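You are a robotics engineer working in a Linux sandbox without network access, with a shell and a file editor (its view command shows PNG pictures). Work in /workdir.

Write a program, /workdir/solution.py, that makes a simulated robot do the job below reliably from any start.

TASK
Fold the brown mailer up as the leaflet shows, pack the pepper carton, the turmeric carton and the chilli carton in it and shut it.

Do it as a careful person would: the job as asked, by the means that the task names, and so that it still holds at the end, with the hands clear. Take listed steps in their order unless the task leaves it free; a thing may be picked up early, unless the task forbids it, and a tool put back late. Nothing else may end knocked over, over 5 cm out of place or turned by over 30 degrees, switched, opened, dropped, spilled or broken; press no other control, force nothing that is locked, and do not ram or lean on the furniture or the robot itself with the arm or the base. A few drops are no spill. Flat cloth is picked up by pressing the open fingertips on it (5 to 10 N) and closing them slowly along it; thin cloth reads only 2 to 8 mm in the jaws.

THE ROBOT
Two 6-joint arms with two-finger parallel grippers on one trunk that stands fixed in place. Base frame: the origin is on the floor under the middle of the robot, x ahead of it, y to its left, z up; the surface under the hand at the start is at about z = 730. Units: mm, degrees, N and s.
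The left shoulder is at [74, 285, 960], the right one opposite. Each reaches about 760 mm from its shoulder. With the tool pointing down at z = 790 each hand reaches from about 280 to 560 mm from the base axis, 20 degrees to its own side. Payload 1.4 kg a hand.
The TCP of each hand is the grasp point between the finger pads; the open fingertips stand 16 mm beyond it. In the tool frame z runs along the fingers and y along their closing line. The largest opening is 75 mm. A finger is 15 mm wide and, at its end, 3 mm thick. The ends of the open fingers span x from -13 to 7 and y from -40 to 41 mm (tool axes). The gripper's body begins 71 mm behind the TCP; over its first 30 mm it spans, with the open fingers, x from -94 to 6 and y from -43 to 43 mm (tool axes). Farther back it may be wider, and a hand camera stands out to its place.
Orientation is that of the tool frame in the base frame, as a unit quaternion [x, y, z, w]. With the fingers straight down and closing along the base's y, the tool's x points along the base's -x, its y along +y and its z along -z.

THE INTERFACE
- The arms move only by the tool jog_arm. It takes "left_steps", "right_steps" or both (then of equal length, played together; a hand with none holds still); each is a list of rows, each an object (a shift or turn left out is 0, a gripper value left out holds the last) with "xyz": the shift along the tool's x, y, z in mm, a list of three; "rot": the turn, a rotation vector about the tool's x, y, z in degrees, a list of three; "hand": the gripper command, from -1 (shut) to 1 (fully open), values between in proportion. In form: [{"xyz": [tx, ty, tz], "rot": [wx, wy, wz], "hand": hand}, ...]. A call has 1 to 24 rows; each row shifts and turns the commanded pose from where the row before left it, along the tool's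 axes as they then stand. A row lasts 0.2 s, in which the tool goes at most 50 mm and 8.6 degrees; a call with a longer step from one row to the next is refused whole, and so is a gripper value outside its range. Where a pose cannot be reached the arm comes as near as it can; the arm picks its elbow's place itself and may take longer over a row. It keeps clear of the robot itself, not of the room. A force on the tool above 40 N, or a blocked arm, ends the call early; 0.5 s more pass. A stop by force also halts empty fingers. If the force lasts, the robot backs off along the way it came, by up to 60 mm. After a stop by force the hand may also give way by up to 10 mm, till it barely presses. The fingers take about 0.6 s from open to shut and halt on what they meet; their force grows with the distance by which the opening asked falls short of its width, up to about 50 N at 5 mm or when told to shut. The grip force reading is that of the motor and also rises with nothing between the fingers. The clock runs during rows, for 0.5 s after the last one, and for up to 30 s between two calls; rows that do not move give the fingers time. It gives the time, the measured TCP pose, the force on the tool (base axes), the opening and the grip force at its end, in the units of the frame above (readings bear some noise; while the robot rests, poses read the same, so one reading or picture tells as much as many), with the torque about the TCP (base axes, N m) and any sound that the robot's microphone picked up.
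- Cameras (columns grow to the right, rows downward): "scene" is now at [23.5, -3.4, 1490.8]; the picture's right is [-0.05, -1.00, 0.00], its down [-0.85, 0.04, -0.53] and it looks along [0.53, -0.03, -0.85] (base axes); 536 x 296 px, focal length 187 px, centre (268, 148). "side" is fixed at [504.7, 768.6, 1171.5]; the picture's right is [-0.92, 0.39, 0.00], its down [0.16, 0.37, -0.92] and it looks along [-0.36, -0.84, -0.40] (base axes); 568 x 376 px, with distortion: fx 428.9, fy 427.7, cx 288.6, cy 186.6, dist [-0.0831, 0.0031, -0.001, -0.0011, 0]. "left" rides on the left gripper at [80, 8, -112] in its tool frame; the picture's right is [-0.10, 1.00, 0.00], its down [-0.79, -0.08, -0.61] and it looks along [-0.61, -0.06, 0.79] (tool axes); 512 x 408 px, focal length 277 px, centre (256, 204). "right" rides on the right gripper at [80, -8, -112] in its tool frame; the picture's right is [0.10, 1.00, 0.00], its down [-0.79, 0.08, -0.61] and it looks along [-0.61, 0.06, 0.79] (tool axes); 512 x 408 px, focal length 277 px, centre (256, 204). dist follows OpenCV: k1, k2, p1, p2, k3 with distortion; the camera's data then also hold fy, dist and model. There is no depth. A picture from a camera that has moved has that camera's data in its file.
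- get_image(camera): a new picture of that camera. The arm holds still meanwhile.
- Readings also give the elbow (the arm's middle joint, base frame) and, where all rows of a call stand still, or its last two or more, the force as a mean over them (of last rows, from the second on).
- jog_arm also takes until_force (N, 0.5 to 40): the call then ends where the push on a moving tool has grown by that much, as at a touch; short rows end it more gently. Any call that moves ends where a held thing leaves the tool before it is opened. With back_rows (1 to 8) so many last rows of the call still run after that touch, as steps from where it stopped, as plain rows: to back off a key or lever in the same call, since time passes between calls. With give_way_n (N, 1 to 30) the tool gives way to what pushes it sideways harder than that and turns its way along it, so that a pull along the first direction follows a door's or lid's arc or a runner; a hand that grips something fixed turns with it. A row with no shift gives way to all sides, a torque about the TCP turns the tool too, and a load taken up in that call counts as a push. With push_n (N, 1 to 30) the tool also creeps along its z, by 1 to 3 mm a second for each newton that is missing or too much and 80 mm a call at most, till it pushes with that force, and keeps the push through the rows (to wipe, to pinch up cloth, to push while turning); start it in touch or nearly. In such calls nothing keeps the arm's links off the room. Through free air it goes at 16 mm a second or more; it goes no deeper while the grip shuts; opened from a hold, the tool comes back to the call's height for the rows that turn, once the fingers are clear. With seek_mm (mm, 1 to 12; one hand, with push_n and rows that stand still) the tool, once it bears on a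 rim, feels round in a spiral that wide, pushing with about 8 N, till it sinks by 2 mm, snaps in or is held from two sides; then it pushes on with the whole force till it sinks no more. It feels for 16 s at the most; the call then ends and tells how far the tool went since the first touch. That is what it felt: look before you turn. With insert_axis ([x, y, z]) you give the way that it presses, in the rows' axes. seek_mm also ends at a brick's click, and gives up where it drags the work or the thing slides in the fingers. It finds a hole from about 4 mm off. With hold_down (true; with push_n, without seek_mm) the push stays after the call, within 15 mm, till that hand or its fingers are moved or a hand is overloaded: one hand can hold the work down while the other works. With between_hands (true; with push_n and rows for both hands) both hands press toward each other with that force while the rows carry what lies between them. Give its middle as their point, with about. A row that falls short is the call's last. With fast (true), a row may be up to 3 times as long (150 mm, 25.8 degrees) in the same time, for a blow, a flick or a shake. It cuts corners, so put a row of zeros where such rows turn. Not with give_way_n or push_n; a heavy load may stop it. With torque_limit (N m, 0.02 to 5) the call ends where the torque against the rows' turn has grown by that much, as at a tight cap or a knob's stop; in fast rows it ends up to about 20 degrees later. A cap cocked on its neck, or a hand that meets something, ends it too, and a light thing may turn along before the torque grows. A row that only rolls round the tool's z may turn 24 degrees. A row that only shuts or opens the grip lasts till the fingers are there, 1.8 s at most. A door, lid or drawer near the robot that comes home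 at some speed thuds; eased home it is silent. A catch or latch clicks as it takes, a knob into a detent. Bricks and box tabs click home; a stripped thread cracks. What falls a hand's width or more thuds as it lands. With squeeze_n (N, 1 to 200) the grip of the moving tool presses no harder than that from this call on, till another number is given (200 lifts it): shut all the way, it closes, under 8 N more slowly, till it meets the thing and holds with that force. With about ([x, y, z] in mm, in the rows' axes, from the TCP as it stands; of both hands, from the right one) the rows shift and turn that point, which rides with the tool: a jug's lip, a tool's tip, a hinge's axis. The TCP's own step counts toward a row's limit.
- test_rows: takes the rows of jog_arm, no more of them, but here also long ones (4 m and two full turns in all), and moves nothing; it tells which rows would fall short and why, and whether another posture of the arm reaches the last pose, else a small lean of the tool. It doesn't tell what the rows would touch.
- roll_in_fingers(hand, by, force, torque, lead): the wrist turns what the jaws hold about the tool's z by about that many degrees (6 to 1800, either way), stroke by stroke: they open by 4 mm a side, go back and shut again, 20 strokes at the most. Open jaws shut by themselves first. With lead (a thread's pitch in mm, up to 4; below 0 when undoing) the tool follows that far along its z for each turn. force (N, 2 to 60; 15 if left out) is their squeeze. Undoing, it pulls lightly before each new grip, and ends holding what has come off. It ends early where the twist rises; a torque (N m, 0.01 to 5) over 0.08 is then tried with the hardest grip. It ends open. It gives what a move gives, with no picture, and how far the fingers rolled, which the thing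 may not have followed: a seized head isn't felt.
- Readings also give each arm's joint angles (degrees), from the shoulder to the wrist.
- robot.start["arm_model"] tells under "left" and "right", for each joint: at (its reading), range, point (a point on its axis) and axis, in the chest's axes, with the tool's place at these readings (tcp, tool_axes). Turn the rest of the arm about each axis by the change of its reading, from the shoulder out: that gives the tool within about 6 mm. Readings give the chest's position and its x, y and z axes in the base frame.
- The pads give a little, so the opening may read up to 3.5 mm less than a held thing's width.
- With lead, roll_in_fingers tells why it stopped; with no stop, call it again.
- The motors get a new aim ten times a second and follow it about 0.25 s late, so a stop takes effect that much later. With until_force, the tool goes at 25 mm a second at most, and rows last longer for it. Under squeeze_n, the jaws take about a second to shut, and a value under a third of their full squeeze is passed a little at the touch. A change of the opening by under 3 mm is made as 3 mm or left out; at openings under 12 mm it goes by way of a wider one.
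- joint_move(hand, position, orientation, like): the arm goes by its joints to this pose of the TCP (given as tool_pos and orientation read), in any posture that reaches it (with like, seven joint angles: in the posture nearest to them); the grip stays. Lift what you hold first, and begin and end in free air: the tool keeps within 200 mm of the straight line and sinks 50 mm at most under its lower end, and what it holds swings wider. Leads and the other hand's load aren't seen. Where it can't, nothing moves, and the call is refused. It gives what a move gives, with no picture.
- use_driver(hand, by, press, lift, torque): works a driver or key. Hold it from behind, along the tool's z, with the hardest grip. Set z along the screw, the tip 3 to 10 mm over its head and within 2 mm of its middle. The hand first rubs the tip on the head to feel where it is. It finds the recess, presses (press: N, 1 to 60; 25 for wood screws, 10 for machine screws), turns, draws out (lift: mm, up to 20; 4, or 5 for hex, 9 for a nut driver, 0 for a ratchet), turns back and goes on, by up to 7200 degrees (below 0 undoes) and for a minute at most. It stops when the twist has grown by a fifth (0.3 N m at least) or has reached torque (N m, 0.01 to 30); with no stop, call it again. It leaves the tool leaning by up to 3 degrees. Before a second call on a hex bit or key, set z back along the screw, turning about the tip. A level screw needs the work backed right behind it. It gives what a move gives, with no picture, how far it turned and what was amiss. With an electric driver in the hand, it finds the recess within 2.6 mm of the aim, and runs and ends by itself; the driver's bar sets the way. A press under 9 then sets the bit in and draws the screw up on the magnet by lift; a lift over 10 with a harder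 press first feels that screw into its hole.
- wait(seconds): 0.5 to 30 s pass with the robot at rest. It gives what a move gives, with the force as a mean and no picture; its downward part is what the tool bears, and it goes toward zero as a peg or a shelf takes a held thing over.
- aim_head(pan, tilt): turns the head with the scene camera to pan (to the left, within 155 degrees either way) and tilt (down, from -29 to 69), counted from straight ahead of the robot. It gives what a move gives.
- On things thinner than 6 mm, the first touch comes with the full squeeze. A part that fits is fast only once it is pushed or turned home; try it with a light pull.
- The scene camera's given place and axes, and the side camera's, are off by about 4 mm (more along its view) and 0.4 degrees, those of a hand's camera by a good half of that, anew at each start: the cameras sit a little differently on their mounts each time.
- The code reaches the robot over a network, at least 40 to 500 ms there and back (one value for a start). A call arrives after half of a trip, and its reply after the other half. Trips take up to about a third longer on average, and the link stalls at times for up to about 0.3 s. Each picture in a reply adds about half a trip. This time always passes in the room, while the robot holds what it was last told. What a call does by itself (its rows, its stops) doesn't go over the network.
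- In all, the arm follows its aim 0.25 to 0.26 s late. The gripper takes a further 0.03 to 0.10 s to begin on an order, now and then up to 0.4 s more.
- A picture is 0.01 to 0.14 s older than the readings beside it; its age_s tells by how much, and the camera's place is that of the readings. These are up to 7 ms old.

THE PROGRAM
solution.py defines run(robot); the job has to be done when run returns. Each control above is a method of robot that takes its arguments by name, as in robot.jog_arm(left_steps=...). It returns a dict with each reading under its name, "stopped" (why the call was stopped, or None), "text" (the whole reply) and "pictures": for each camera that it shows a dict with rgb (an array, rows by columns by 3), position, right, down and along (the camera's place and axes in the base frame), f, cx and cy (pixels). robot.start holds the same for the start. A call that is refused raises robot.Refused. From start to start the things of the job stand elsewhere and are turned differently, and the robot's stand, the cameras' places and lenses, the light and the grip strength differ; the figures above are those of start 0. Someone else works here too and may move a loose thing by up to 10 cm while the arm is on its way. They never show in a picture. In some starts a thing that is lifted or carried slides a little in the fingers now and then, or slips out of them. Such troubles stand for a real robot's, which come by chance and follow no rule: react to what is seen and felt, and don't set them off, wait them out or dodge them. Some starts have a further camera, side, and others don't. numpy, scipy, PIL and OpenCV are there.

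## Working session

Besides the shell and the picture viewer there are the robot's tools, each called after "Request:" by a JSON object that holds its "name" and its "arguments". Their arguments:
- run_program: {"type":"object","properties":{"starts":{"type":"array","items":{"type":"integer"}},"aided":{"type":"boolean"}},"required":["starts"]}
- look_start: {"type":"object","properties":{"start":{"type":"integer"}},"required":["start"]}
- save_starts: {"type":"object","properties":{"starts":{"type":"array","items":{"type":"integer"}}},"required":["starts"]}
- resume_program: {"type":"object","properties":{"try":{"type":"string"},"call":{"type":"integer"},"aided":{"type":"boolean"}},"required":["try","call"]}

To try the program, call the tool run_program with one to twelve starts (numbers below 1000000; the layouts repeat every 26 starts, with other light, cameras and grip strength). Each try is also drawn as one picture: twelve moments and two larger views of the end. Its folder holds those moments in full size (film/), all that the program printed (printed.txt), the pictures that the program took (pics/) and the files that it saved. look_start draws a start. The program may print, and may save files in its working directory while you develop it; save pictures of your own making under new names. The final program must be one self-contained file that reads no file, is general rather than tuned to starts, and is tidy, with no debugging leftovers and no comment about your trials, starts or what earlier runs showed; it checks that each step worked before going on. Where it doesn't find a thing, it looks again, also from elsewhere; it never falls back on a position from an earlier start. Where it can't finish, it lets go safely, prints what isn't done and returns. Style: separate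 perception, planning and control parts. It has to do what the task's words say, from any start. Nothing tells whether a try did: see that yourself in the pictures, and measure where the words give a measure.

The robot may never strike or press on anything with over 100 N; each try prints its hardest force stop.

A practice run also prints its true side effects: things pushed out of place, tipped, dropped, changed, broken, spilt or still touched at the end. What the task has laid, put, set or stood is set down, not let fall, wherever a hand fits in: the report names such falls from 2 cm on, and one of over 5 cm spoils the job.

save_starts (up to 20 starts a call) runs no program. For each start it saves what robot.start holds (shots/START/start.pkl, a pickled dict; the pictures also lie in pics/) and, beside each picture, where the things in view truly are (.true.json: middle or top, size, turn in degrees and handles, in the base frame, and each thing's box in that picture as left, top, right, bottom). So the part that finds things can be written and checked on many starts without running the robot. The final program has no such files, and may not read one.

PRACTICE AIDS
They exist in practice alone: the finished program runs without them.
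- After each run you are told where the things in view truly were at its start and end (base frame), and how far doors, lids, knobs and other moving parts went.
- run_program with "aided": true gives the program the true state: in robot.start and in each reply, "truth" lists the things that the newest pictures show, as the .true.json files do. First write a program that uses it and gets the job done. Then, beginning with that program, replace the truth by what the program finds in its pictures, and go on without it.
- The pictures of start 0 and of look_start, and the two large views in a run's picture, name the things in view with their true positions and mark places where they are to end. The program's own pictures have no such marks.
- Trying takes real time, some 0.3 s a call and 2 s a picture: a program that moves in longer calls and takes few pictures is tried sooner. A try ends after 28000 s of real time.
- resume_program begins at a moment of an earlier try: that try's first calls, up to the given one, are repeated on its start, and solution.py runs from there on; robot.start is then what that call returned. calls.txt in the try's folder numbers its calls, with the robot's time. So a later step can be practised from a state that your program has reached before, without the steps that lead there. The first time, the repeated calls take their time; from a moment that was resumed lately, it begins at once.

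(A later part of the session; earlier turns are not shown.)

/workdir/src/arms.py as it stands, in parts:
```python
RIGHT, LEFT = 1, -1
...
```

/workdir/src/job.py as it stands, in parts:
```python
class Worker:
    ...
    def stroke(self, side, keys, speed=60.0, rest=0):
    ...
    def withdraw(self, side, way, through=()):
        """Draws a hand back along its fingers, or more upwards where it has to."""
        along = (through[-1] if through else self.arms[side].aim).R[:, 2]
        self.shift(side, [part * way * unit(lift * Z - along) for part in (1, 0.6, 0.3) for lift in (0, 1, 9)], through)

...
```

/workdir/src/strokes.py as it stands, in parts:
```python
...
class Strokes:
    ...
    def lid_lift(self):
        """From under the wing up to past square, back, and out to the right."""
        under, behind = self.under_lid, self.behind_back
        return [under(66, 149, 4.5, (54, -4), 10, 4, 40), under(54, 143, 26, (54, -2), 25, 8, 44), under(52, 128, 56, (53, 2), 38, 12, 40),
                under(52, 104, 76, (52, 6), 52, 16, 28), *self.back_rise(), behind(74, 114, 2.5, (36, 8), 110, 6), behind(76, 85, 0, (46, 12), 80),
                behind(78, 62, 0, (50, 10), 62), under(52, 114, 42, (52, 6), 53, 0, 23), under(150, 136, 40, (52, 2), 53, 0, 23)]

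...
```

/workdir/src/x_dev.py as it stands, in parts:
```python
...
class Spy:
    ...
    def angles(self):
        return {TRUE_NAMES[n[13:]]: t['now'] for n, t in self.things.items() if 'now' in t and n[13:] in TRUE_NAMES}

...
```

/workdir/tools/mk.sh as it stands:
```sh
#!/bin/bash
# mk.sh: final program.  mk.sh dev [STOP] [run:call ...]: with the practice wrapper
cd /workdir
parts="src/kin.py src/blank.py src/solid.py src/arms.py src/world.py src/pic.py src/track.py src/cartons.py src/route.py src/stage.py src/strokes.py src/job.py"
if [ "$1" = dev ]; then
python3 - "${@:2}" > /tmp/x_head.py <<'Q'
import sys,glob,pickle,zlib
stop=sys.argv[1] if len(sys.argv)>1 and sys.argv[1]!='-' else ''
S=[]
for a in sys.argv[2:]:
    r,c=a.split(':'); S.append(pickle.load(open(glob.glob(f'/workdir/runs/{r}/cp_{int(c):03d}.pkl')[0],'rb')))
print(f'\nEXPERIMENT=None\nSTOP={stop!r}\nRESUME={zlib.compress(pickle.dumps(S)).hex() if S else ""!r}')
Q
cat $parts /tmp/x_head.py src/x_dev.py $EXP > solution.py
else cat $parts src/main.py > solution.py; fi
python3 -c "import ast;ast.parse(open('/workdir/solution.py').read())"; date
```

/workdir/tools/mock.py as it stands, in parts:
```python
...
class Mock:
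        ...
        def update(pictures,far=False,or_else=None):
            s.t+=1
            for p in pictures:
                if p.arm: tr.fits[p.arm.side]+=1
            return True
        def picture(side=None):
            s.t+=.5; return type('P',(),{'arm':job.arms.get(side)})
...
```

View /workdir/v/s58.png

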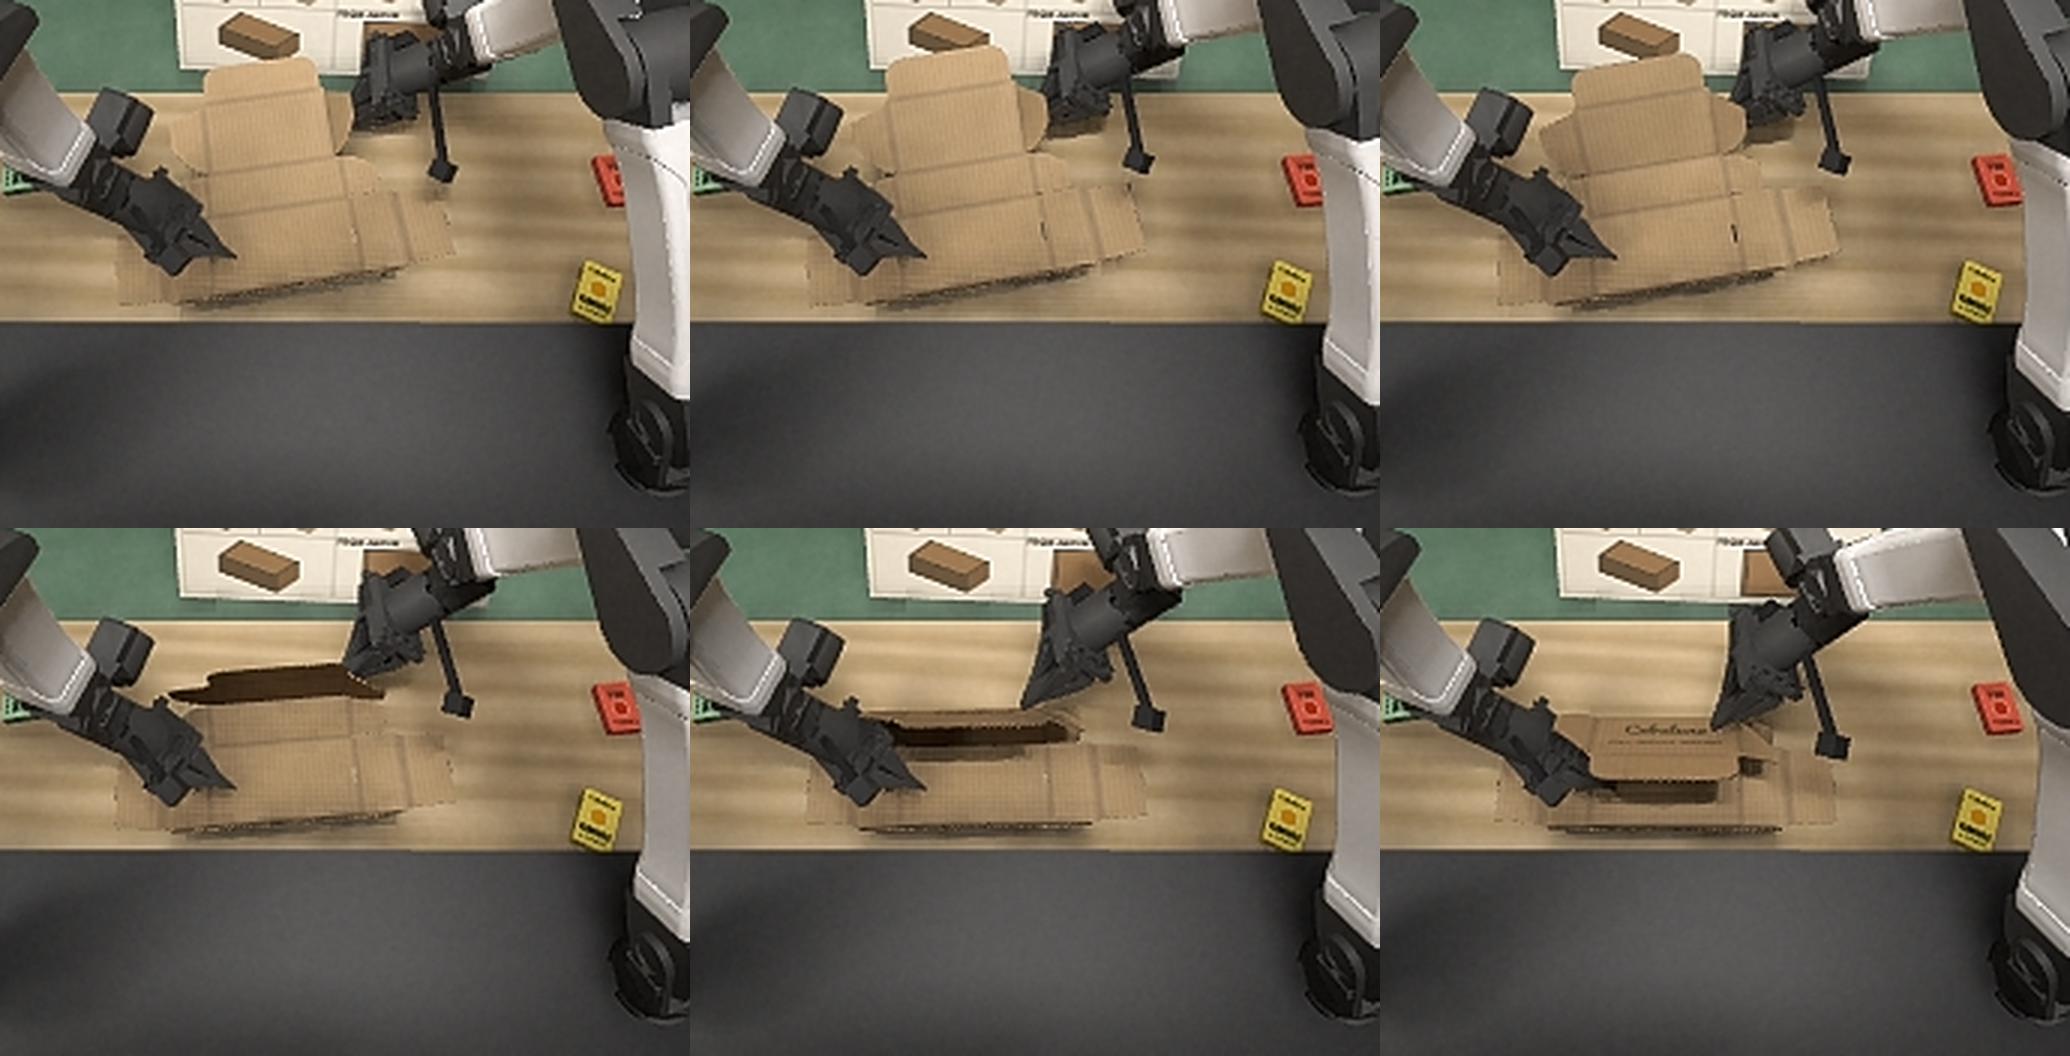

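View /workdir/v/l58.png

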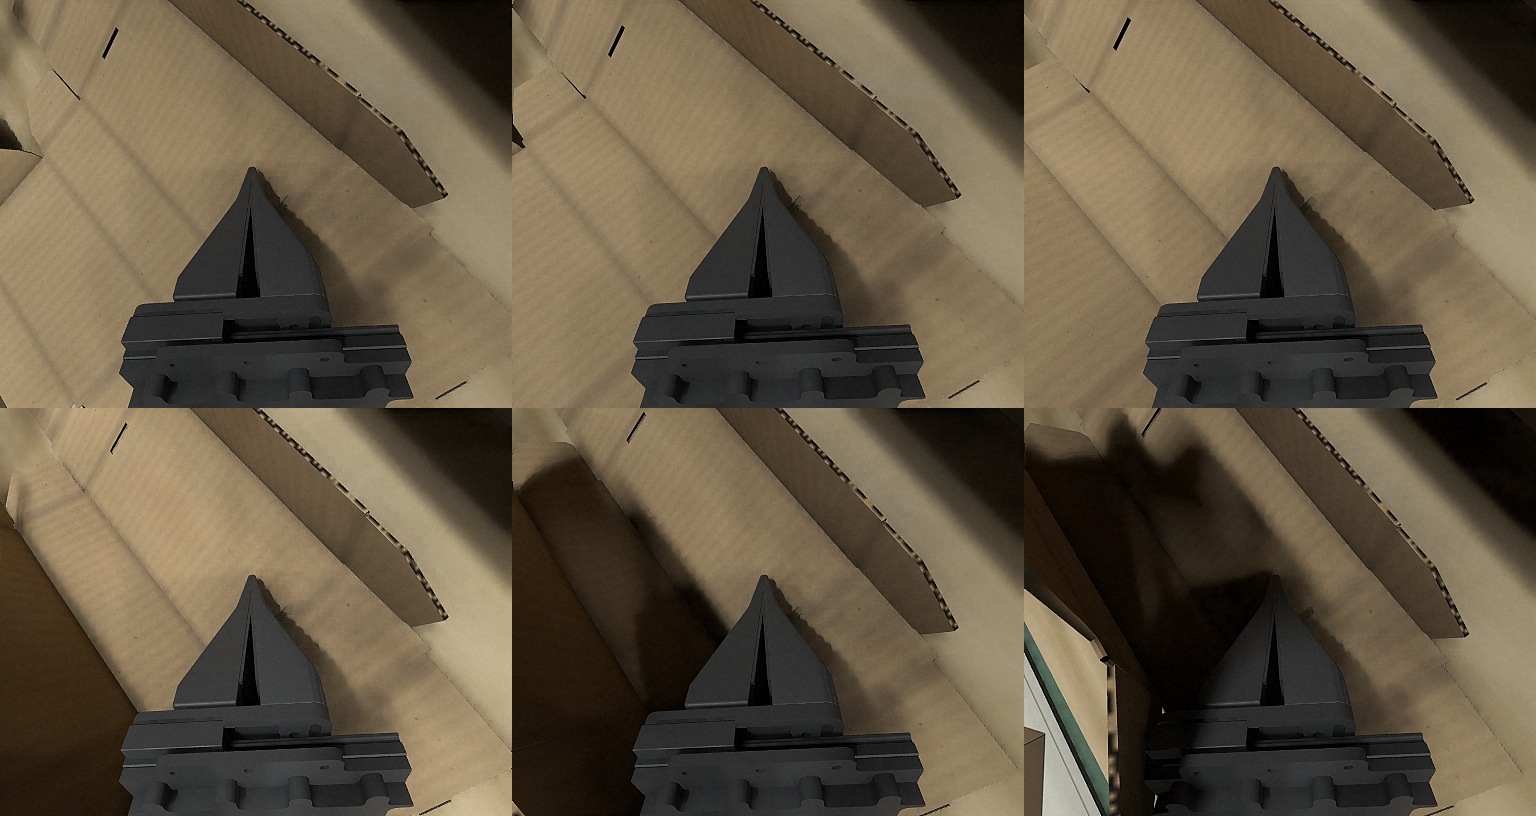

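```bash
cd /workdir; cat /tmp/ll.py; cat tools/replay.py | head -80; cat src/x_dev.py | sed -n 1,188p
```

```text
import pickle,glob,sys,re
for d in sorted(glob.glob(f'/workdir/runs/{sys.argv[1]}')):
    try: LL=pickle.load(open(d+'/log.pkl','rb'))
    except: continue
    L=LL['log']; A={}; tr=open(d+'/trace.txt').read().splitlines()
    idx=[i for i,l in enumerate(tr) if 'lift_lid/press' in l]
    if not idx: continue
    c0=int(tr[idx[0]].split()[0][1:])-LL['before']; out=[]
    for c,e in enumerate(L,1):
        for t in e['reply'].get('truth') or []:
            if 'now' in t: A[t['name'][13:]]=t['now']
        if c0<=c<c0+6 and e['call']=='jog_arm': out.append(f"b{A.get('back wall',0):.0f} l{A.get('lid',0):.0f} w{A.get('right lid wing',0):.0f}")
    print(d.split('/')[-1][:3],d.split('start')[-1],' | '.join(out[:4]))
# offline replay of the looks of a dev run
from lib import *
class FakeRobot:
    def __init__(s,start): s.start=start
def load(name):
    d=glob.glob(f'/workdir/runs/{name}')[0]; L=pickle.load(open(d+'/log.pkl','rb')); L['dir']=d
    L['files']=sorted(glob.glob(d+'/pics/*.png')); return L
def rgb_of(L,call):
    cam=L['log'][call]['args']['camera']; pos=np.array(L['log'][call]['reply']['shot']['position'])
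    calls=[k for k,e in enumerate(L['log']) if e['call']=='get_image' and e['args']['camera']==cam]
    files=[f for f in L['files'] if f.endswith('_'+cam+'.png')]
    f=files[len(files)-len(calls)+calls.index(call)]
    return cv2.imread(f)[...,::-1].copy(),f
def setup(L,k):
    look=L['looks'][k]; st=look['state']; world=World(); world.__dict__.update(pickle.loads(pickle.dumps(st['world'])))
    arms={s:Arm(s,L['start']) for s in (RIGHT,LEFT)}
    for s,(command,aim,opening,errors,reading,width) in st['arms'].items():
        a=arms[s]; a.set_errors(errors); a.command,a.aim,a.sent_opening,a.reading,a.width=command,Aim(**aim),opening,reading,width
    tr=Tracker(arms,world); tr.cov=st['cov'].copy(); tr.fits=dict(st['fits']); pics=[]
    for call,side,readings in look['pictures']:
        for s,(r,w) in readings.items(): arms[s].reading,arms[s].width=r,w
        rgb,f=rgb_of(L,call); shot=dict(L['log'][call]['reply']['shot'],rgb=rgb)
        p=Picture(shot,arms.get(side)); p.hide(TRUNK); p.shot=shot; p.file=f
        for o in arms.values(): p.hide(o.solids(o.joints(),o.width))
        pics.append(p)
    return tr,world,pics,look
def show(tr,pics,name='r',cols=2):
    ims=[]
    for p in pics:
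        seen=[s for s in tr.sightings if s.picture is p]
        ims.append(draw(p.shot,seen[0],p,f'{tr.share:.2f}') if seen else p.shot['rgb'])
    tile(ims,cols,name)


import pickle, zlib, time, traceback, sys
np.set_printoptions(suppress=True, precision=1, linewidth=160)
TRUE_NAMES = {'front wall': 'front', 'back wall': 'back', 'lid': 'lid', 'tuck flap': 'tuck'}
for _s in ('left', 'right'):
    for _a, _b in (('front ear', 'fear'), ('back ear', 'bear'), ('lid wing', 'wing'), ('outer wall', 'outer'), ('wall top', 'top'), ('inner wall', 'inner')):
        TRUE_NAMES[f'{_s} {_a}'] = _b + _s[0].upper()


class Stop(Exception):
    pass


class Spy:
    """Wraps the robot: logs calls and keeps the newest truth."""
    def __init__(self, robot):
        self.robot, self.start, self.Refused = robot, robot.start, robot.Refused
        self.things, self.log, self.last, self.before, self.fresh = {}, [], robot.start, 0, set()
        self.see(robot.start)

    def see(self, r):
        for t in r.get('truth') or []:
            self.things[t['name']] = t

    def __getattr__(self, name):
        def call(**k):
            r = getattr(self.robot, name)(**k)
            self.see(r)
            if 'time' in r: self.last = r
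            keep = {a: b for a, b in r.items() if a not in ('text', 'pictures')}
            if name == 'get_image':
                self.fresh |= {t['name'] for t in r.get('truth') or []}
                shot = r['pictures'][k['camera']]
                if shot: keep['shot'] = {a: b for a, b in shot.items() if a != 'rgb'}
            self.log.append(dict(call=name, args=k, reply=keep))
            return r
        return call

    def calls(self):
        return self.before + len(self.log)

    def angles(self):
        return {TRUE_NAMES[n[13:]]: t['now'] for n, t in self.things.items() if 'now' in t and n[13:] in TRUE_NAMES}

    def pose(self, name, z):
        t = self.things[name]
        return level(t['centre'][0], t['centre'][1], t['yaw'], z)


def state_of(job):
    tr = job.eyes.tracker
    return dict(arms={s: (a.command, a.aim.__dict__, a.sent_opening, a.errors, a.reading, a.width) for s, a in job.arms.items()},
                world=pickle.loads(pickle.dumps(job.world.__dict__)), cov=tr.cov.copy(), fits=dict(tr.fits),
                own={k: v for k, v in job.__dict__.items() if isinstance(v, (int, float, str, bool, set, type(None))) and not k.startswith('x_')})


def restore(job, state):
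    job.world.__dict__.update(state['world'])
    job.__dict__.update(state['own'])
    job.eyes.tracker.cov, job.eyes.tracker.fits = state['cov'], state['fits']
    for s, (command, aim, opening, errors, reading, width) in state['arms'].items():
        a = job.arms[s]
        a.set_errors(errors)
        a.command, a.aim, a.sent_opening, a.reading, a.width = command, Aim(**aim), opening, reading, width


class DevJob(Job):
    def __init__(self, robot):
        self.spy = Spy(robot)
        self.x_mock = type(robot).__name__ == 'Mock'
        super().__init__(self.spy)
        self.shown, self.looks, self.trace, self.x_depth = {}, [], open('trace.txt', 'w'), 0
        if self.x_mock:
            return robot.attach(self)
        eyes, tracker = self.eyes, self.eyes.tracker
        picture, update, find, play = eyes.picture, tracker.update, eyes.find_cartons, self.driver.play

        def picture2(side=None, *a):
            p = picture(side, *a)
            p.call, p.readings = len(self.spy.log) - 1, {s: (a.reading, a.width) for s, a in self.arms.items()}
            return p

        def update2(pictures, far=False, or_else=None):
            state, unsure = state_of(self), [n for n, d in tracker.doubts(tracker.cov).items() if d > 3]
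            t0 = time.process_time()
            ok = update(pictures, far, or_else)
            fresh = {TRUE_NAMES.get(n[13:]) for n in self.spy.fresh}
            self.looks.append(dict(state=state, pictures=[(p.call, p.arm and p.arm.side, p.readings) for p in pictures], things=dict(self.spy.things), fresh=fresh, ok=ok))
            s = f'look{len(self.looks) - 1} {"".join(p.arm.name[0] if p.arm else "s" for p in pictures)} {tracker.share:.2f}{" FAR" * far}{"" if ok else " REJECTED"} {time.process_time() - t0:.1f}s'
            if ok and 'brown mailer' in self.spy.things:
                D, A, doubts = inv(self.spy.pose('brown mailer', 741)) @ self.world.mailer, self.spy.angles(), tracker.doubts(tracker.cov)
                s += f' dM{np.r_[D[:2, 3], heading(D)]}'
                s += ''.join(f' {n}{"" if n in fresh else "?"}={A[n]:.0f}:{self.world.angles[n] - A[n]:+.0f}' + (f'~{doubts[n]:.0f}' if doubts[n] > 3 else '')
                             for n in A if n in unsure or (n in fresh and abs(self.world.angles[n] - A[n]) > 4))
                self.spy.fresh = set()
            self.say(s, False)
            return ok

        def find2(pictures, *a, **k):
            found = find(pictures, *a, **k)
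            try:
                tell(found)
            except Exception as e:
                self.say(f'DEVERR {e!r}', False)
            return found

        def tell(found):
            s = 'cartons'
            for n, d in found.items():
                s += f' {n} ~{d:.0f}'
                if n + ' carton' in self.spy.things:
                    T = self.spy.pose(n + ' carton', 748)
                    C = self.world.cartons[n] if n in self.world.cartons else self.world.mailer @ self.world.packed[n]
                    D, B = inv(T) @ C, inv(self.spy.pose('brown mailer', 741)) @ T
                    s += f' at{T[:2, 3]} d{np.r_[(C - T)[:2, 3], wrap(2 * heading(D)) / 2]}'
                    if np.abs(B[:2, 3]).max() < 80: s += f' BOX{np.r_[B[:2, 3], wrap(2 * heading(B)) / 2, self.spy.things[n + " carton"]["centre"][2]]}'
            self.say(s, False)

        def play2(*a):
            try:
                play(*a)
            finally:
                st = [f for f in traceback.extract_stack() if f.name not in ('play2', 'move', 'ensure', '<lambda>', 'stroke', 'bear_down')]
                self.say('/'.join(f.name for f in st[-2:]))

        eyes.picture, tracker.update, eyes.find_cartons, self.driver.play = picture2, update2, find2, play2

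    def say(self, tag, moved=True):
        s = f"#{self.spy.calls()} {self.spy.last['time']:.0f}s {tag}"
        if moved and 'brown mailer' in self.spy.things:
            ang = {n: a for n, a in self.spy.angles().items() if abs(a - self.shown.get(n, 0)) > 1.6}
            self.shown.update(ang)
            t, M = self.spy.things['brown mailer'], self.world.mailer
            s += f" M{t['centre'][0]:.0f},{t['centre'][1]:.0f},{t['yaw']:.0f}" + (f" tilt{t['tilt']}" if t['tilt'] else '') + ''.join(f' {n}={a:.0f}' for n, a in ang.items())
            for side, arm in self.arms.items():
                if M is not None and (arm.name + '_steps') in self.spy.log[-1]['args'] and 'reach' not in tag:
                    f = np.array([side, 1, 1])
                    s += f" |{arm.name[0]} {(apply(inv(M), arm.where()) * f).round(0)} e{(M[:3, :3].T @ (arm.where() - arm.aim.point) * f).round(0) if 0 else ''} F{(M[:3, :3].T @ arm.force * f).round(0)} w{arm.width:.0f}".replace('. ', ' ').replace('.]', ']').replace(' e ', ' ')
            if self.spy.last.get('heard'): s += f" HEARD {self.spy.last['heard']}"
        print(s, file=self.trace, flush=True)

    def ensure(self, what, done, action, tries=3):
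        def action2():
            n = self.spy.calls()
            if self.x_mock:
                print('==', what)
            else:
                self.say(f'== {what}', False)
                if self.x_depth == 1:
                    print(f"#{n} {self.spy.last['time']:.0f}s {what}")
                    pickle.dump(dict(state_of(self), things=self.spy.things, calls=n, model=self.spy.start['arm_model'], key=self.spy.last['left_tool_pos']), open(f'cp_{n:03d}.pkl', 'wb'))
            if STOP and STOP in what:
                raise Stop()
            try:
                action()
            except Trouble as t:
                self.say(f'TROUBLE {t}', False)
                raise
        self.x_depth += 1
        try:
            super().ensure(what, done, action2, tries)
        finally:
            self.x_depth -= 1

    def save(self):
        pickle.dump({'log': self.spy.log, 'start': {k: v for k, v in self.spy.start.items() if k != 'pictures'}, 'looks': self.looks, 'before': self.spy.before}, open('log.pkl', 'wb'))


def run(robot):
    states = pickle.loads(zlib.decompress(bytes.fromhex(RESUME))) if RESUME else []
    state = min(states, key=lambda s: np.abs(np.subtract(s['key'], robot.start['left_tool_pos'])).sum()) if states else None
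    if state:
        robot.start.setdefault('arm_model', state['model'])
        robot.start['truth'] = list(state['things'].values())
    job = DevJob(robot)
    if state:
        restore(job, state)
        job.spy.before = state['calls']
    try:
        (EXPERIMENT or Job.work)(job)
        print('ALL DONE', job.spy.last['time'])
    except Stop:
        print('stopped', job.spy.last['time'])
    except Exception:
        print("CRASH", " < ".join(f"{f.name}:{f.lineno}" for f in traceback.extract_tb(sys.exc_info()[2])[::-1][:6]), repr(sys.exc_info()[1]))
    if not job.x_mock:
        job.save()
```

```bash
cd /workdir; cat runs/058_start208/trace.txt | cut -c1-260 | head -40; cat runs/058_start208/pics/237_scene.json | head -30; cat src/stage.py
```

```text
#191 291s look0 r 0.83 0.1s dM[ 2.7 -5.3  0.3]
#192 292s run/EXPERIMENT M273,12,-84 wingR=50 front=72 |r [ 68 150   4] F[ 3  1 -0] w0
#195 293s run/EXPERIMENT M276,12,-81 back=12 lid=3 |r [ 58 147  20] F[ 2  3 -4] w0
#198 294s run/EXPERIMENT M276,12,-81 tilt2 outerL=2 back=32 wingR=48 |r [ 56 133  49] F[ 3  3 -4] w0
#201 296s run/EXPERIMENT M273,11,-82 tilt5 outerL=5 back=37 wingR=36 lid=20 |r [ 58 117  67] F[ 4  2 -3] w0
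#204 297s run/EXPERIMENT M266,12,-86 outerL=0 back=40 wingR=25 lid=63 |r [54 84 67] F[ 1 -1  2] w0
#207 298s run/EXPERIMENT M263,11,-89 bearL=-5 back=58 wingL=-5 |r [51 53 78] F[-1  4 -1] w0
#210 299s run/EXPERIMENT M260,11,-90 bearL=-8 back=71 wingL=-28 lid=66 |r [50 29 75] F[1 6 2] w0
#213 300s run/EXPERIMENT M260,11,-90 bearL=-12 back=80 wingL=-55 lid=70 |r [49 16 70] F[2 2 4] w0
#216 304s run/EXPERIMENT M260,11,-90 bearL=-1 back=36 wingL=-25 |r [150 136  40] F[-1 -3  1] w0
#217 305s withdraw/shift M261,14,-91 lid=34 |l [94  1 38] F[-1  1 -3] w0
#218 309s go_to_view/reach M261,14,-91
#220 309s look1 rl 0.79 3.6s dM[ 1.8 -3.1  0.3] back=35:-1 fearR=-0:-4 wingR=25:-1 lid=34:+2 tuck=0:-17
{"position": [23.5, -0.1, 1491.0], "right": [-0.0012, -1.0, 0.0], "down": [-0.8474, 0.001, -0.531], "along": [0.531, -0.0006, -0.8474], "f": 221.2, "cx": 268.0, "cy": 148.0, "age_s": 0.088}

def turn_between(first, last):
    """The shorter turn from one pose to another; half a turn goes by way of heading zero."""
    turn = wrap(heading(last) - heading(first))
    return turn if abs(turn) < 165 else heading(last) - heading(first)


def way_between(first, last, count):
    """Poses along a straight, evenly turning way over the board."""
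    turn = turn_between(first, last)
    return [pose(rot(Z, turn * t) @ first[:3, :3], first[:3, 3] + (last - first)[:3, 3] * t) for t in np.linspace(0, 1, count)]


def off_platform(frame):
    """How far a hand that works at a place leans away from the robot, to keep clear of its platform."""
    return np.clip((290 - frame[0, 3]) / 2.5, 0, 14)


Pull = namedtuple('Pull', 'gap z opening longest cameras leans')


class Stager:
    """Picks places on the board, and how the hands stand there so that they keep clear of things and of the robot."""
    TIPS, NEAREST = 6, 290.0
    BEST_PLACE, CORNER, OVERHANG = np.array([382.0, 4.0]), np.array([70.0, -87.0, 0.0]), 16.0
    SLOTS = [(-42, -47), (9, 9), (48, 46)]
    LANES = np.array([(u, v, 0) for u in range(100, 201, 20) for v in range(110, 191, 20)]
                     + [(s * u, v, 0) for s in (-1, 1) for u in range(190, 271, 20) for v in range(-45, 26, 14)])
    LEANS = [lean for lean in product(range(-60, 61, 12), range(-60, 37, 6)) if np.hypot(*lean) < 66]
    UPRIGHT = [lean for lean in LEANS if np.hypot(*lean) < 33]
    RAKE = Pull(14, 6, 28, 999, (-90, 90), [(0, v) for v in range(-50, 51, 10)])
    HOOKS = Pull(16, 6, 0, 75, (0, 180), LEANS), Pull(9, 9, 0, 75, (0, 180), LEANS)
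    PRESSES = [Pull(-inside, 17, 0, 90, (90, -90, 45, 135, 0, 180), leans) for leans, inside in product((UPRIGHT, LEANS), (19, 12))]

    def __init__(self, arms, world):
        self.arms, self.world = arms, world

    def room(self, side, aim, things=np.zeros((0, 3))):
        """The least clearance of an arm at an aim, its joints' limits included."""
        arm = self.arms[side]
        q = arm.solve(replace(aim, force=np.zeros(3)))
        margin = arm.kin.margin(q)
        if margin < -10:
            return 1.5 * margin
        solids = arm.solids(q, aim.opening)
        beads, sizes = solids.beads()
        each = solids.distances(things).min(1, initial=99)
        each[:self.TIPS] += 5
        floor = (self.world.headroom(beads) - sizes)[solids.owner >= self.TIPS].min() + 4
        return min(1.5 * margin, floor, (TRUNK.distances(beads) - sizes).min() - 8, each.min())

    def gap(self, aims):
        """How far the arms are apart at these aims."""
        right, left = (self.arms[side].solids(self.arms[side].solve(aims[side]), aims[side].opening) for side in (RIGHT, LEFT))
        beads, sizes = left.beads()
        return (right.distances(beads) - sizes).min()

    def best_place(self, insets):
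        """Where the mailer faces the robot, with a corner of its flat front wall one of these ways inside the board's near edge."""
        spots = [(along, inset - BOARD[1] / 2, 0) for along in range(-400, 401) for inset in insets]
        spots = (apply(self.world.board, np.array(spots)) - apply(level(0, 0, -90, 0), self.CORNER))[:, :2]
        return level(*spots[np.argmin((spots - self.BEST_PLACE) ** 2 @ [3, 1])], -90, BOARD_Z + 1)

    def cramped(self):
        """Whether the board's near edge lies under the robot's platform, where no finger gets at it."""
        return self.best_place([0])[0, 3] < self.NEAREST

    def off_leaflet(self, frame, points):
        """A pose of the mailer, drawn back as far as these points of it need."""
        return pose(p=min(self.world.before_leaflet(points).min() - 8, 0) * self.world.board[:3, 1]) @ frame

    def edge_place(self):
        """Where a corner of the flat front wall overhangs the board: its near edge if that is free, else its far one."""
        if not self.cramped():
            return self.best_place([-self.OVERHANG])
        along = apply(inv(self.world.board), [*self.BEST_PLACE, 0])[0]
        return self.world.board @ pose(rot(Z, 180), [along, BOARD[1] / 2 + self.CORNER[1] + 2, 1])

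    def work_place(self):
        """Where the mailer faces the robot, with room behind it for its lid and for a hand."""
        if not self.cramped():
            return self.best_place(range(-25, 12, 3))
        best = level(*self.BEST_PLACE, -90, BOARD_Z + 1)
        behind = 236 if self.world.angles['back'] < 30 else 205 if self.world.angles['back'] < 68 else 156
        return self.off_leaflet(best, apply(best, behind * Y[None]))

    def miss(self, goal):
        """How far the blank lies from a place, where 1 is as far as it may."""
        off = apply(self.world.mailer, self.CORNER) - apply(goal, self.CORNER)
        return max(abs(off @ self.world.board[:3, 1]) / 5, np.linalg.norm(off) / 18, abs(heading(inv(goal) @ self.world.mailer)) / 5)

    def taken_ground(self, goal):
        """Points on the board that the blank passes on its way to a goal, or the fingers as they slide under it there."""
        points = [self.world.card(frame) for frame in way_between(self.world.mailer, goal, 9)] + [apply(goal, self.LANES)]
        points.append(apply(self.work_place(), self.LANES[self.LANES[:, 1] < 100]))
        return cKDTree(np.concatenate(points)[:, :2])

    def in_the_way(self, goal):
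        ground = self.taken_ground(goal)
        return [name for name, T in self.world.cartons.items() if ground.query(apply(T, CARTON_TOP)[:, :2])[0].min() < 14]

    def nearer_hand(self, name):
        return min(self.arms, key=lambda side: np.linalg.norm(self.arms[side].kin.base - self.world.cartons[name][:3, 3]))

    def free_runs(self, name, spots):
        """What a carton lacks on its straight ways to these spots: room beside other things, and the board under it."""
        start = self.world.cartons[name][:2, 3]
        others = [apply(T, CARTON_TOP) for other, T in self.world.cartons.items() if other != name]
        things = cKDTree(np.concatenate([self.world.card()] + others)[:, :2])
        room = things.query(start + (spots - start)[:, None] * np.linspace(0.1, 1, 10)[:, None])[0]
        lacks = [42 - self.world.board_margin(spots), min(42, things.query(start)[0] - 4) - room.min(1)]
        return np.maximum(lacks, 0).sum(0), room[:, -1]

    def free_spot(self, side, name, ground=None):
        """A place on the board to which a carton can be drawn straight, and where the hand can take it however it lies."""
        spots = np.mgrid[200:720:10, -460:461:10].reshape(2, -1).T.astype(float)
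        length, reach = (np.linalg.norm(spots - point[:2], axis=1) for point in (self.world.cartons[name][:, 3], self.arms[side].kin.base))
        lack, room = self.free_runs(name, spots)
        lack += np.maximum(30 - length, 0) + (np.maximum(60 - ground.query(spots)[0], 0) if ground else 0)
        ease = np.minimum(np.min([spots[:, 0] - 320, 515 - reach, room - 70], 0), 25)
        return spots[np.argmax(ease * (0.3 if ground else 1) - 10 * lack - 0.06 * length)]

    def facing(self, side, point):
        """A frame on the board whose v points away from an arm's foot."""
        out = point[:2] - self.arms[side].kin.base[:2]
        return level(*point[:2], np.degrees(np.arctan2(out[1], out[0])) - 90, BOARD_Z)

    @staticmethod
    def hovering(aim):
        return aim.moved(25 * Z).backed(35).opened(60 - 30 * abs(aim.R[2, 1]))

    def fingertip(self, side, hand, spot, leans, things):
        """The room of a hand whose fingertips come down on a spot, and its aim, at the least of these leans that leaves enough."""
        best = -99, None
        for lean in sorted(leans, key=np.linalg.norm):
            aim = hand(*spot, lean=lean)
            if self.arms[side].margin(aim) > 3:
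                room = min(self.room(side, at, things) for at in (aim, aim.moved(25 * Z), self.hovering(aim)))
                best = max(best, (min(room, 14) - 0.06 * np.linalg.norm(lean), aim), key=lambda option: option[0])
                if room > 12:
                    break
        return best

    def carton_pull(self, side, name, goal):
        """The first and last aims of a pull towards a goal, and where it leaves the carton.

        Two fingertips rake it along from behind. Where they can't, one hooks it, or else presses on its top, for a short way."""
        carton, things = self.world.cartons[name], self.world.obstacles(but=name)
        whole = np.append(goal - carton[:2, 3], 0)
        pulls = [*product((self.RAKE, self.HOOKS[0], self.PRESSES[0]), [0]), *product(self.HOOKS, (0, 25, -25, 50, -50)), *product(self.PRESSES[1:], [0])]
        for (gap, z, opening, longest, cameras, leans), swerve in pulls:
            length, way = min(np.linalg.norm(whole), longest), rot(Z, swerve) @ unit(whole)
            frame, end = level(*carton[:2, 3], np.degrees(np.arctan2(way[1], way[0])) + 90, BOARD_Z), (carton[:3, 3] + length * way)[:2]
            if swerve and self.free_runs(name, end[None])[0] > 8:
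                continue
            rim = apply(inv(frame) @ carton, CARTON_RIM)
            behind = rim[np.abs(rim[:, 0]) < 12 + opening / 2, 1].max() + gap if gap > 0 else rim[np.abs(rim[:, 0]) < 3, 1].min() - gap
            for camera in cameras:
                hand = Hand(frame, side, camera=camera, tip=LOWEST, opening=opening)
                room, first = self.fingertip(side, hand, (0, behind, z), leans, things)
                if room > 1:
                    room, last = self.fingertip(side, hand, (0, min(behind, 22) - length, z), leans, things)
                if room > 1:
                    return *(replace(aim, force=-15 * (gap < 0) * Z) for aim in (first, last)), end
        raise Trouble(f'the {name} carton is out of reach')

    def carton_hold(self, side, frame, lean, opening):
        return Hand(frame, side, lean=(0, -lean), camera=-90, opening=opening)(0, -3, -3.5)

    def carton_grip(self, side, name):
        """How far the hand leans, and its aim, to take a carton across its width; None where there is no room for it."""
        things, options = self.world.obstacles(but=name), []
        for lean in (22, 27, 32, 37):
            for half in (0, 180):
                aim = self.carton_hold(side, self.world.cartons[name] @ pose(rot(Z, half)), lean, 66)
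                room = min(self.room(side, aim.moved(z * Z), things) for z in (0, 45))
                options.append((min(room, 12) - 0.1 * abs(lean - 34), lean, aim))
        room, *grip = max(options, key=lambda option: option[0])
        return grip if room > 4 else None

    def held_carton(self, lean):
        """A gripped carton as a solid in the tool's frame."""
        return inv(self.carton_hold(RIGHT, np.eye(4), lean, 0).pose()), CARTON / 2, 2.0

    def carton_place(self, side, lean, nudge=0.0):
        """Aims over the first free slot, down in it and at its end.

        The carton is tilted as far as it takes to keep the hand off the side walls and the lid."""
        down, home = max(self.SLOTS, key=lambda slot: min([abs(slot[1] - T[0, 3]) for T in self.world.packed.values()] + [30]))

        def hold(u, lift):
            roll, pitch = np.clip((abs(u) - 32) * 0.75, 0, 14), max(32 - lean, 0)
            frame = self.world.mailer @ pose(rot(Y, -np.sign(u) * roll) @ rot(X, pitch), [u, 6, 9.5 + lift + roll / 3 + pitch / 2])
            return self.carton_hold(side, frame, lean, 30)

        return hold(down + nudge, 72), hold(down + nudge, 1.5), hold(home, 0)

    def carton_shove(self, side):
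        """The way of the shut fingers that push the second carton up to the first, to make room for the third."""
        shut = lambda u, z: self.carton_hold(side, self.world.mailer @ pose(p=[u, 10, z]), 32, 0)
        return [shut(43, 34), shut(43, 15), shut(16, 15), shut(16, 15), shut(23, 16)]

    def drag(self, goal):
        """The way of the blank in one stroke towards a goal, and of the two fingertips that press on it."""
        first, turn = self.world.mailer, turn_between(self.world.mailer, goal)
        pivot = pose(p=[0, 60, 0])
        strokes = int(np.ceil(abs(turn) / 50 + 1e-6))
        frames = [F @ inv(pivot) for F in way_between(first @ pivot, goal @ pivot, 6 * strokes + 1)[:7]]
        frames = [first] + [self.off_leaflet(F, self.world.card(F)) for F in frames[1:]]
        things, best = [self.world.obstacles(frame=frames[k]) for k in (0, -1)], (-np.inf, None)
        for merit, ways in self.drag_options(frames):
            if merit + 12 <= best[0]:
                break
            best = max(best, (merit + min(self.drag_room(ways, things), 12), ways), key=lambda option: option[0])
        return frames[-1], best[1]

    def drag_options(self, frames):
        """The ways of two fingertips that ride on the blank, with their merits: those far apart and upright come first."""
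        ring = 12 * np.array([(np.cos(a), np.sin(a), 0) for a in np.arange(8) * np.pi / 4])
        merit = lambda v, half, left, ahead, style: 0.06 * half - 0.01 * (v + abs(left)) - 0.03 * ahead - 0.1 * style[0] - 0.002 * style[1]
        choices = product((0, 30, 60, 100, 140), (110, 90, 70), (0, 25, 50), (0, 40), ((7, -70), (7, -40), (20, -70)))
        for choice in sorted(choices, key=lambda choice: -merit(*choice)):
            v, half, left, ahead, (lean, camera) = choice
            spots = {s: v * Y + [ahead, left - s * half, 0] @ frames[3][:3, :3] for s in self.arms}
            if all((panel_at(spot + ring) >= 0).all() for spot in spots.values()):
                places = {s: [level(*apply(F, spot)[:2], -90, BOARD_Z + 1) for F in frames] for s, spot in spots.items()}
                yield merit(*choice), {s: [Hand(F, s, (lean, off_platform(F) - 6), camera, LOWEST)(0, 0, 1) for F in way] for s, way in places.items()}

    def drag_room(self, ways, things):
        """The least clearance of the hands on their ways, also when they push ahead."""
        ends = [{s: way[k] for s, way in ways.items()} for k in (0, -1)]
        pushes = [{s: way[k].pushing(6 * unit(way[k].point - way[k - 1].point + 1e-6 * Z)) for s, way in ways.items()} for k in (1, 3, -1)]
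        room = [min(self.room(s, aim, near), self.world.board_margin(aim.point) - 14) for end, near in zip(ends, things) for s, aim in end.items()]
        room += [self.room(s, aim.moved(4 * aim.force)) for aims in pushes for s, aim in aims.items()]
        return min(room + [self.gap(aims) - 12 for aims in ends + pushes])

    def viewpoint(self, side, frame, spot, lean, camera, distance):
        """An aim at which a spot of a frame lies in the clear upper part of a hand's picture."""
        return Hand(frame, side, lean, camera, np.array([80, -8, -112]) + distance * unit([-0.36, 0.03, 0.93]), 75)(*spot)

    def aside(self, side):
        """A hand out of the head's view of the board."""
        return Hand(level(300, 0, -90, BOARD_Z), side, lean=(10, -10), opening=75)(430, -20, 240)

    def at_rest(self, side):
        """A hand beside the mailer, out of the other's way."""
        x, y = self.world.mailer[:2, 3]
        return Hand(level(max(x, 345), y, -90, BOARD_Z), side, lean=(20, -10), camera=-60, opening=75)(190, -30, 130)
```

```bash
cd /workdir; cat > /tmp/e3.py <<'E'
def EXPERIMENT(job):
    job.eyes.tracker.update([job.eyes.picture(RIGHT)])
    keys=job.strokes.lid_lift()
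    under=job.strokes.under_lid
    keys[1:4]=[under(60,130,9,(54,-2),8,3,44),under(55,118,34,(53,2),25,6,44),under(52,101,57,(52,6),45,10,30)]
    for k,key in enumerate(keys[:8]):
        job.stroke(RIGHT,[key],80)
        print(k,{n:round(a) for n,a in job.spy.angles().items() if abs(a)>2}, job.spy.things['brown mailer']['yaw'], job.arms[RIGHT].force, job.arms[LEFT].force)
    job.stroke(RIGHT,keys[8:],80)
    job.withdraw(LEFT,50)
    print({n:round(a) for n,a in job.spy.angles().items() if abs(a)>2})
E
EXP=/tmp/e3.py tools/mk.sh dev - 057_start208:190
```

```text
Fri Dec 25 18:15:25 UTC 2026
```

Request:
{"name": "resume_program", "arguments": {"try": "057_start208", "call": 190, "aided": true}}

```text
start 208: the program ran to its end; ended at 304 s after 11 calls; force stops 0; side effects: none; picture: runs/059_start208/film.png
truly, at the start (base frame, mm): brown mailer middle [237.0, -30.0, 741.0], turned -90.0 degrees; pepper carton middle [276.0, 310.0, 748.0], turned -164.0 degrees; brown mailer inside top [241.0, -30.0, 742.0], turned -90.0 degrees; turmeric carton middle [217.0, -333.0, 748.0], turned -117.0 degrees; chilli carton middle [354.0, -392.0, 748.0], turned 95.0 degrees; brown mailer left back ear middle [307.0, 73.0, 741.0], turned to 0.0 degrees (shut 90.0, open 0.0); brown mailer left outer wall middle [237.0, 82.0, 741.0], turned to 0.0 degrees (shut 90.0, open 0.0); brown mailer left wall top middle [237.0, 110.0, 741.0], turned to -0.0 degrees (shut 90.0, open 0.0); brown mailer left inner wall middle [237.0, 138.0, 741.0], turned to -0.0 degrees (shut 90.0, open 0.0); brown mailer right inner wall middle [237.0, -198.0, 741.0], turned to -0.0 degrees (shut 90.0, open 0.0); brown mailer back wall middle [309.0, -30.0,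 741.0], turned to -0.0 degrees (shut 90.0, open 0.0); sample parcel work board middle [305.0, -30.0, 735.0], turned -90.0 degrees; brown mailer left front ear middle [167.0, 73.0, 741.0], turned to -0.0 degrees (shut 90.0, open 0.0); brown mailer left lid wing middle [381.0, 66.0, 741.0], turned to 0.0 degrees (shut 90.0, open 0.0); brown mailer right wall top middle [237.0, -170.0, 741.0], turned to -0.0 degrees (shut 90.0, open 0.0); brown mailer right back ear middle [307.0, -133.0, 741.0], turned to 0.0 degrees (shut 90.0, open 0.0)
truly, at the end (base frame, mm): brown mailer middle [246.0, 22.0, 741.0], turned -96.0 degrees; pepper carton middle [361.0, 326.0, 748.0], turned -170.0 degrees; brown mailer inside top [250.0, 22.0, 742.0], turned -96.0 degrees; turmeric carton middle [217.0, -333.0, 748.0], turned -117.0 degrees; chilli carton middle [354.0, -392.0, 748.0], turned 95.0 degrees; brown mailer left outer wall middle [258.0, 134.0, 741.0], turned to 0.1 degrees (shut 90.0, open 0.0); brown mailer left back ear middle [322.0, 118.0, 755.0], turned to -3.4 degrees (shut 90.0, open 0.0); brown mailer left front ear middle [203.0, 130.0, 764.0], turned to -1.1 degrees (shut 90.0, open 0.0); brown mailer left wall top middle [260.0, 162.0, 741.0], turned to -0.3 degrees (shut 90.0, open 0.0); brown mailer right lid wing middle [354.0, -84.0, 808.0], turned to 24.8 degrees (shut 90.0, open 0.0); brown mailer left inner wall middle [263.0, 190.0, 741.0], turned to 0.1 degrees (shut 90.0, open 0.0); brown mailer back wall middle [312.0, 16.0, 757.0], turned to 38.1 degrees (shut 90.0, open 0.0); brown mailer left lid wing middle [378.0, 106.0, 801.0], turned to -1.1 degrees (shut 90.0, open 0.0); brown mailer front wall middle [192.0, 28.0, 765.0], turned to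 71.1 degrees (shut 90.0, open 0.0); brown mailer right back ear middle [300.0, -87.0, 756.0], turned to 0.1 degrees (shut 90.0, open 0.0); brown mailer lid middle [368.0, 10.0, 801.0], turned to 0.7 degrees (shut 90.0, open 0.0)
truly, parts that move: brown mailer left back ear turns from 90 (shut) to 0 (open) degrees: 0 at the start, -17.5 to 1.3 on the way, -3.4 at the end; brown mailer left outer wall turns from 90 (shut) to 0 (open) degrees: 0 at the start, 0 to 4.9 on the way, 0.1 at the end; brown mailer left wall top turns from 90 (shut) to 0 (open) degrees: -0 at the start, -0.3 to 0.7 on the way, -0.3 at the end; brown mailer left inner wall turns from 90 (shut) to 0 (open) degrees: -0 at the start, -0 to 0.5 on the way, 0.1 at the end; brown mailer right inner wall turns from 90 (shut) to 0 (open) degrees: -0 at the start, -0 to -0 on the way, -0 at the end; brown mailer back wall turns from 90 (shut) to 0 (open) degrees: -0 at the start, -0 to 90.7 on the way, 38.1 at the end; brown mailer left front ear turns from 90 (shut) to 0 (open) degrees: -0 at the start, -1.1 to -0 on the way, -1.1 at the end; brown mailer left lid wing turns from 90 (shut) to 0 (open) degrees: 0 at the start, -10.8 to 1.2 on the way, -1.1 at the end
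0 {'wingR': 50, 'front': 72} -84.0 [-3.2 -2.1  1.1] [ 0.9  2.8 10.1]
1 {'back': 5, 'wingR': 50, 'front': 72} -83.0 [ 3.9 -1.9 -3.2] [-0.2  3.7  9.6]
2 {'outerL': 2, 'back': 17, 'wingR': 51, 'front': 72} -83.0 [ 5.3 -4.7 -4.8] [ 1.4  5.7 12.8]
3 {'outerL': 3, 'back': 37, 'wingR': 48, 'lid': 5, 'front': 72} -83.0 [ 5.6 -5.7 -3.7] [ 0.2  6.5 14.9]
4 {'outerL': 5, 'back': 42, 'wingR': 40, 'lid': 12, 'front': 71} -85.0 [ 5.6 -8.3  0.1] [-2.4  8.9 21.4]
5 {'outerL': 5, 'back': 51, 'wingR': 31, 'lid': 12, 'front': 71} -94.0 [ 7.3 -6.6 -2.2] [-2.2  7.1 16.9]
6 {'bearL': -14, 'back': 84, 'wingR': 25, 'lid': 4, 'front': 71} -96.0 [ 3.4  0.1 -0.9] [-2.7  3.2 20. ]
7 {'bearL': -18, 'back': 91, 'wingL': -11, 'wingR': 25, 'lid': 3, 'front': 71} -96.0 [ 4.6  0.1 -0.9] [-4.2  3.1 20.1]
{'bearL': -3, 'back': 38, 'wingR': 25, 'front': 71}
ALL DONE 303.5
```

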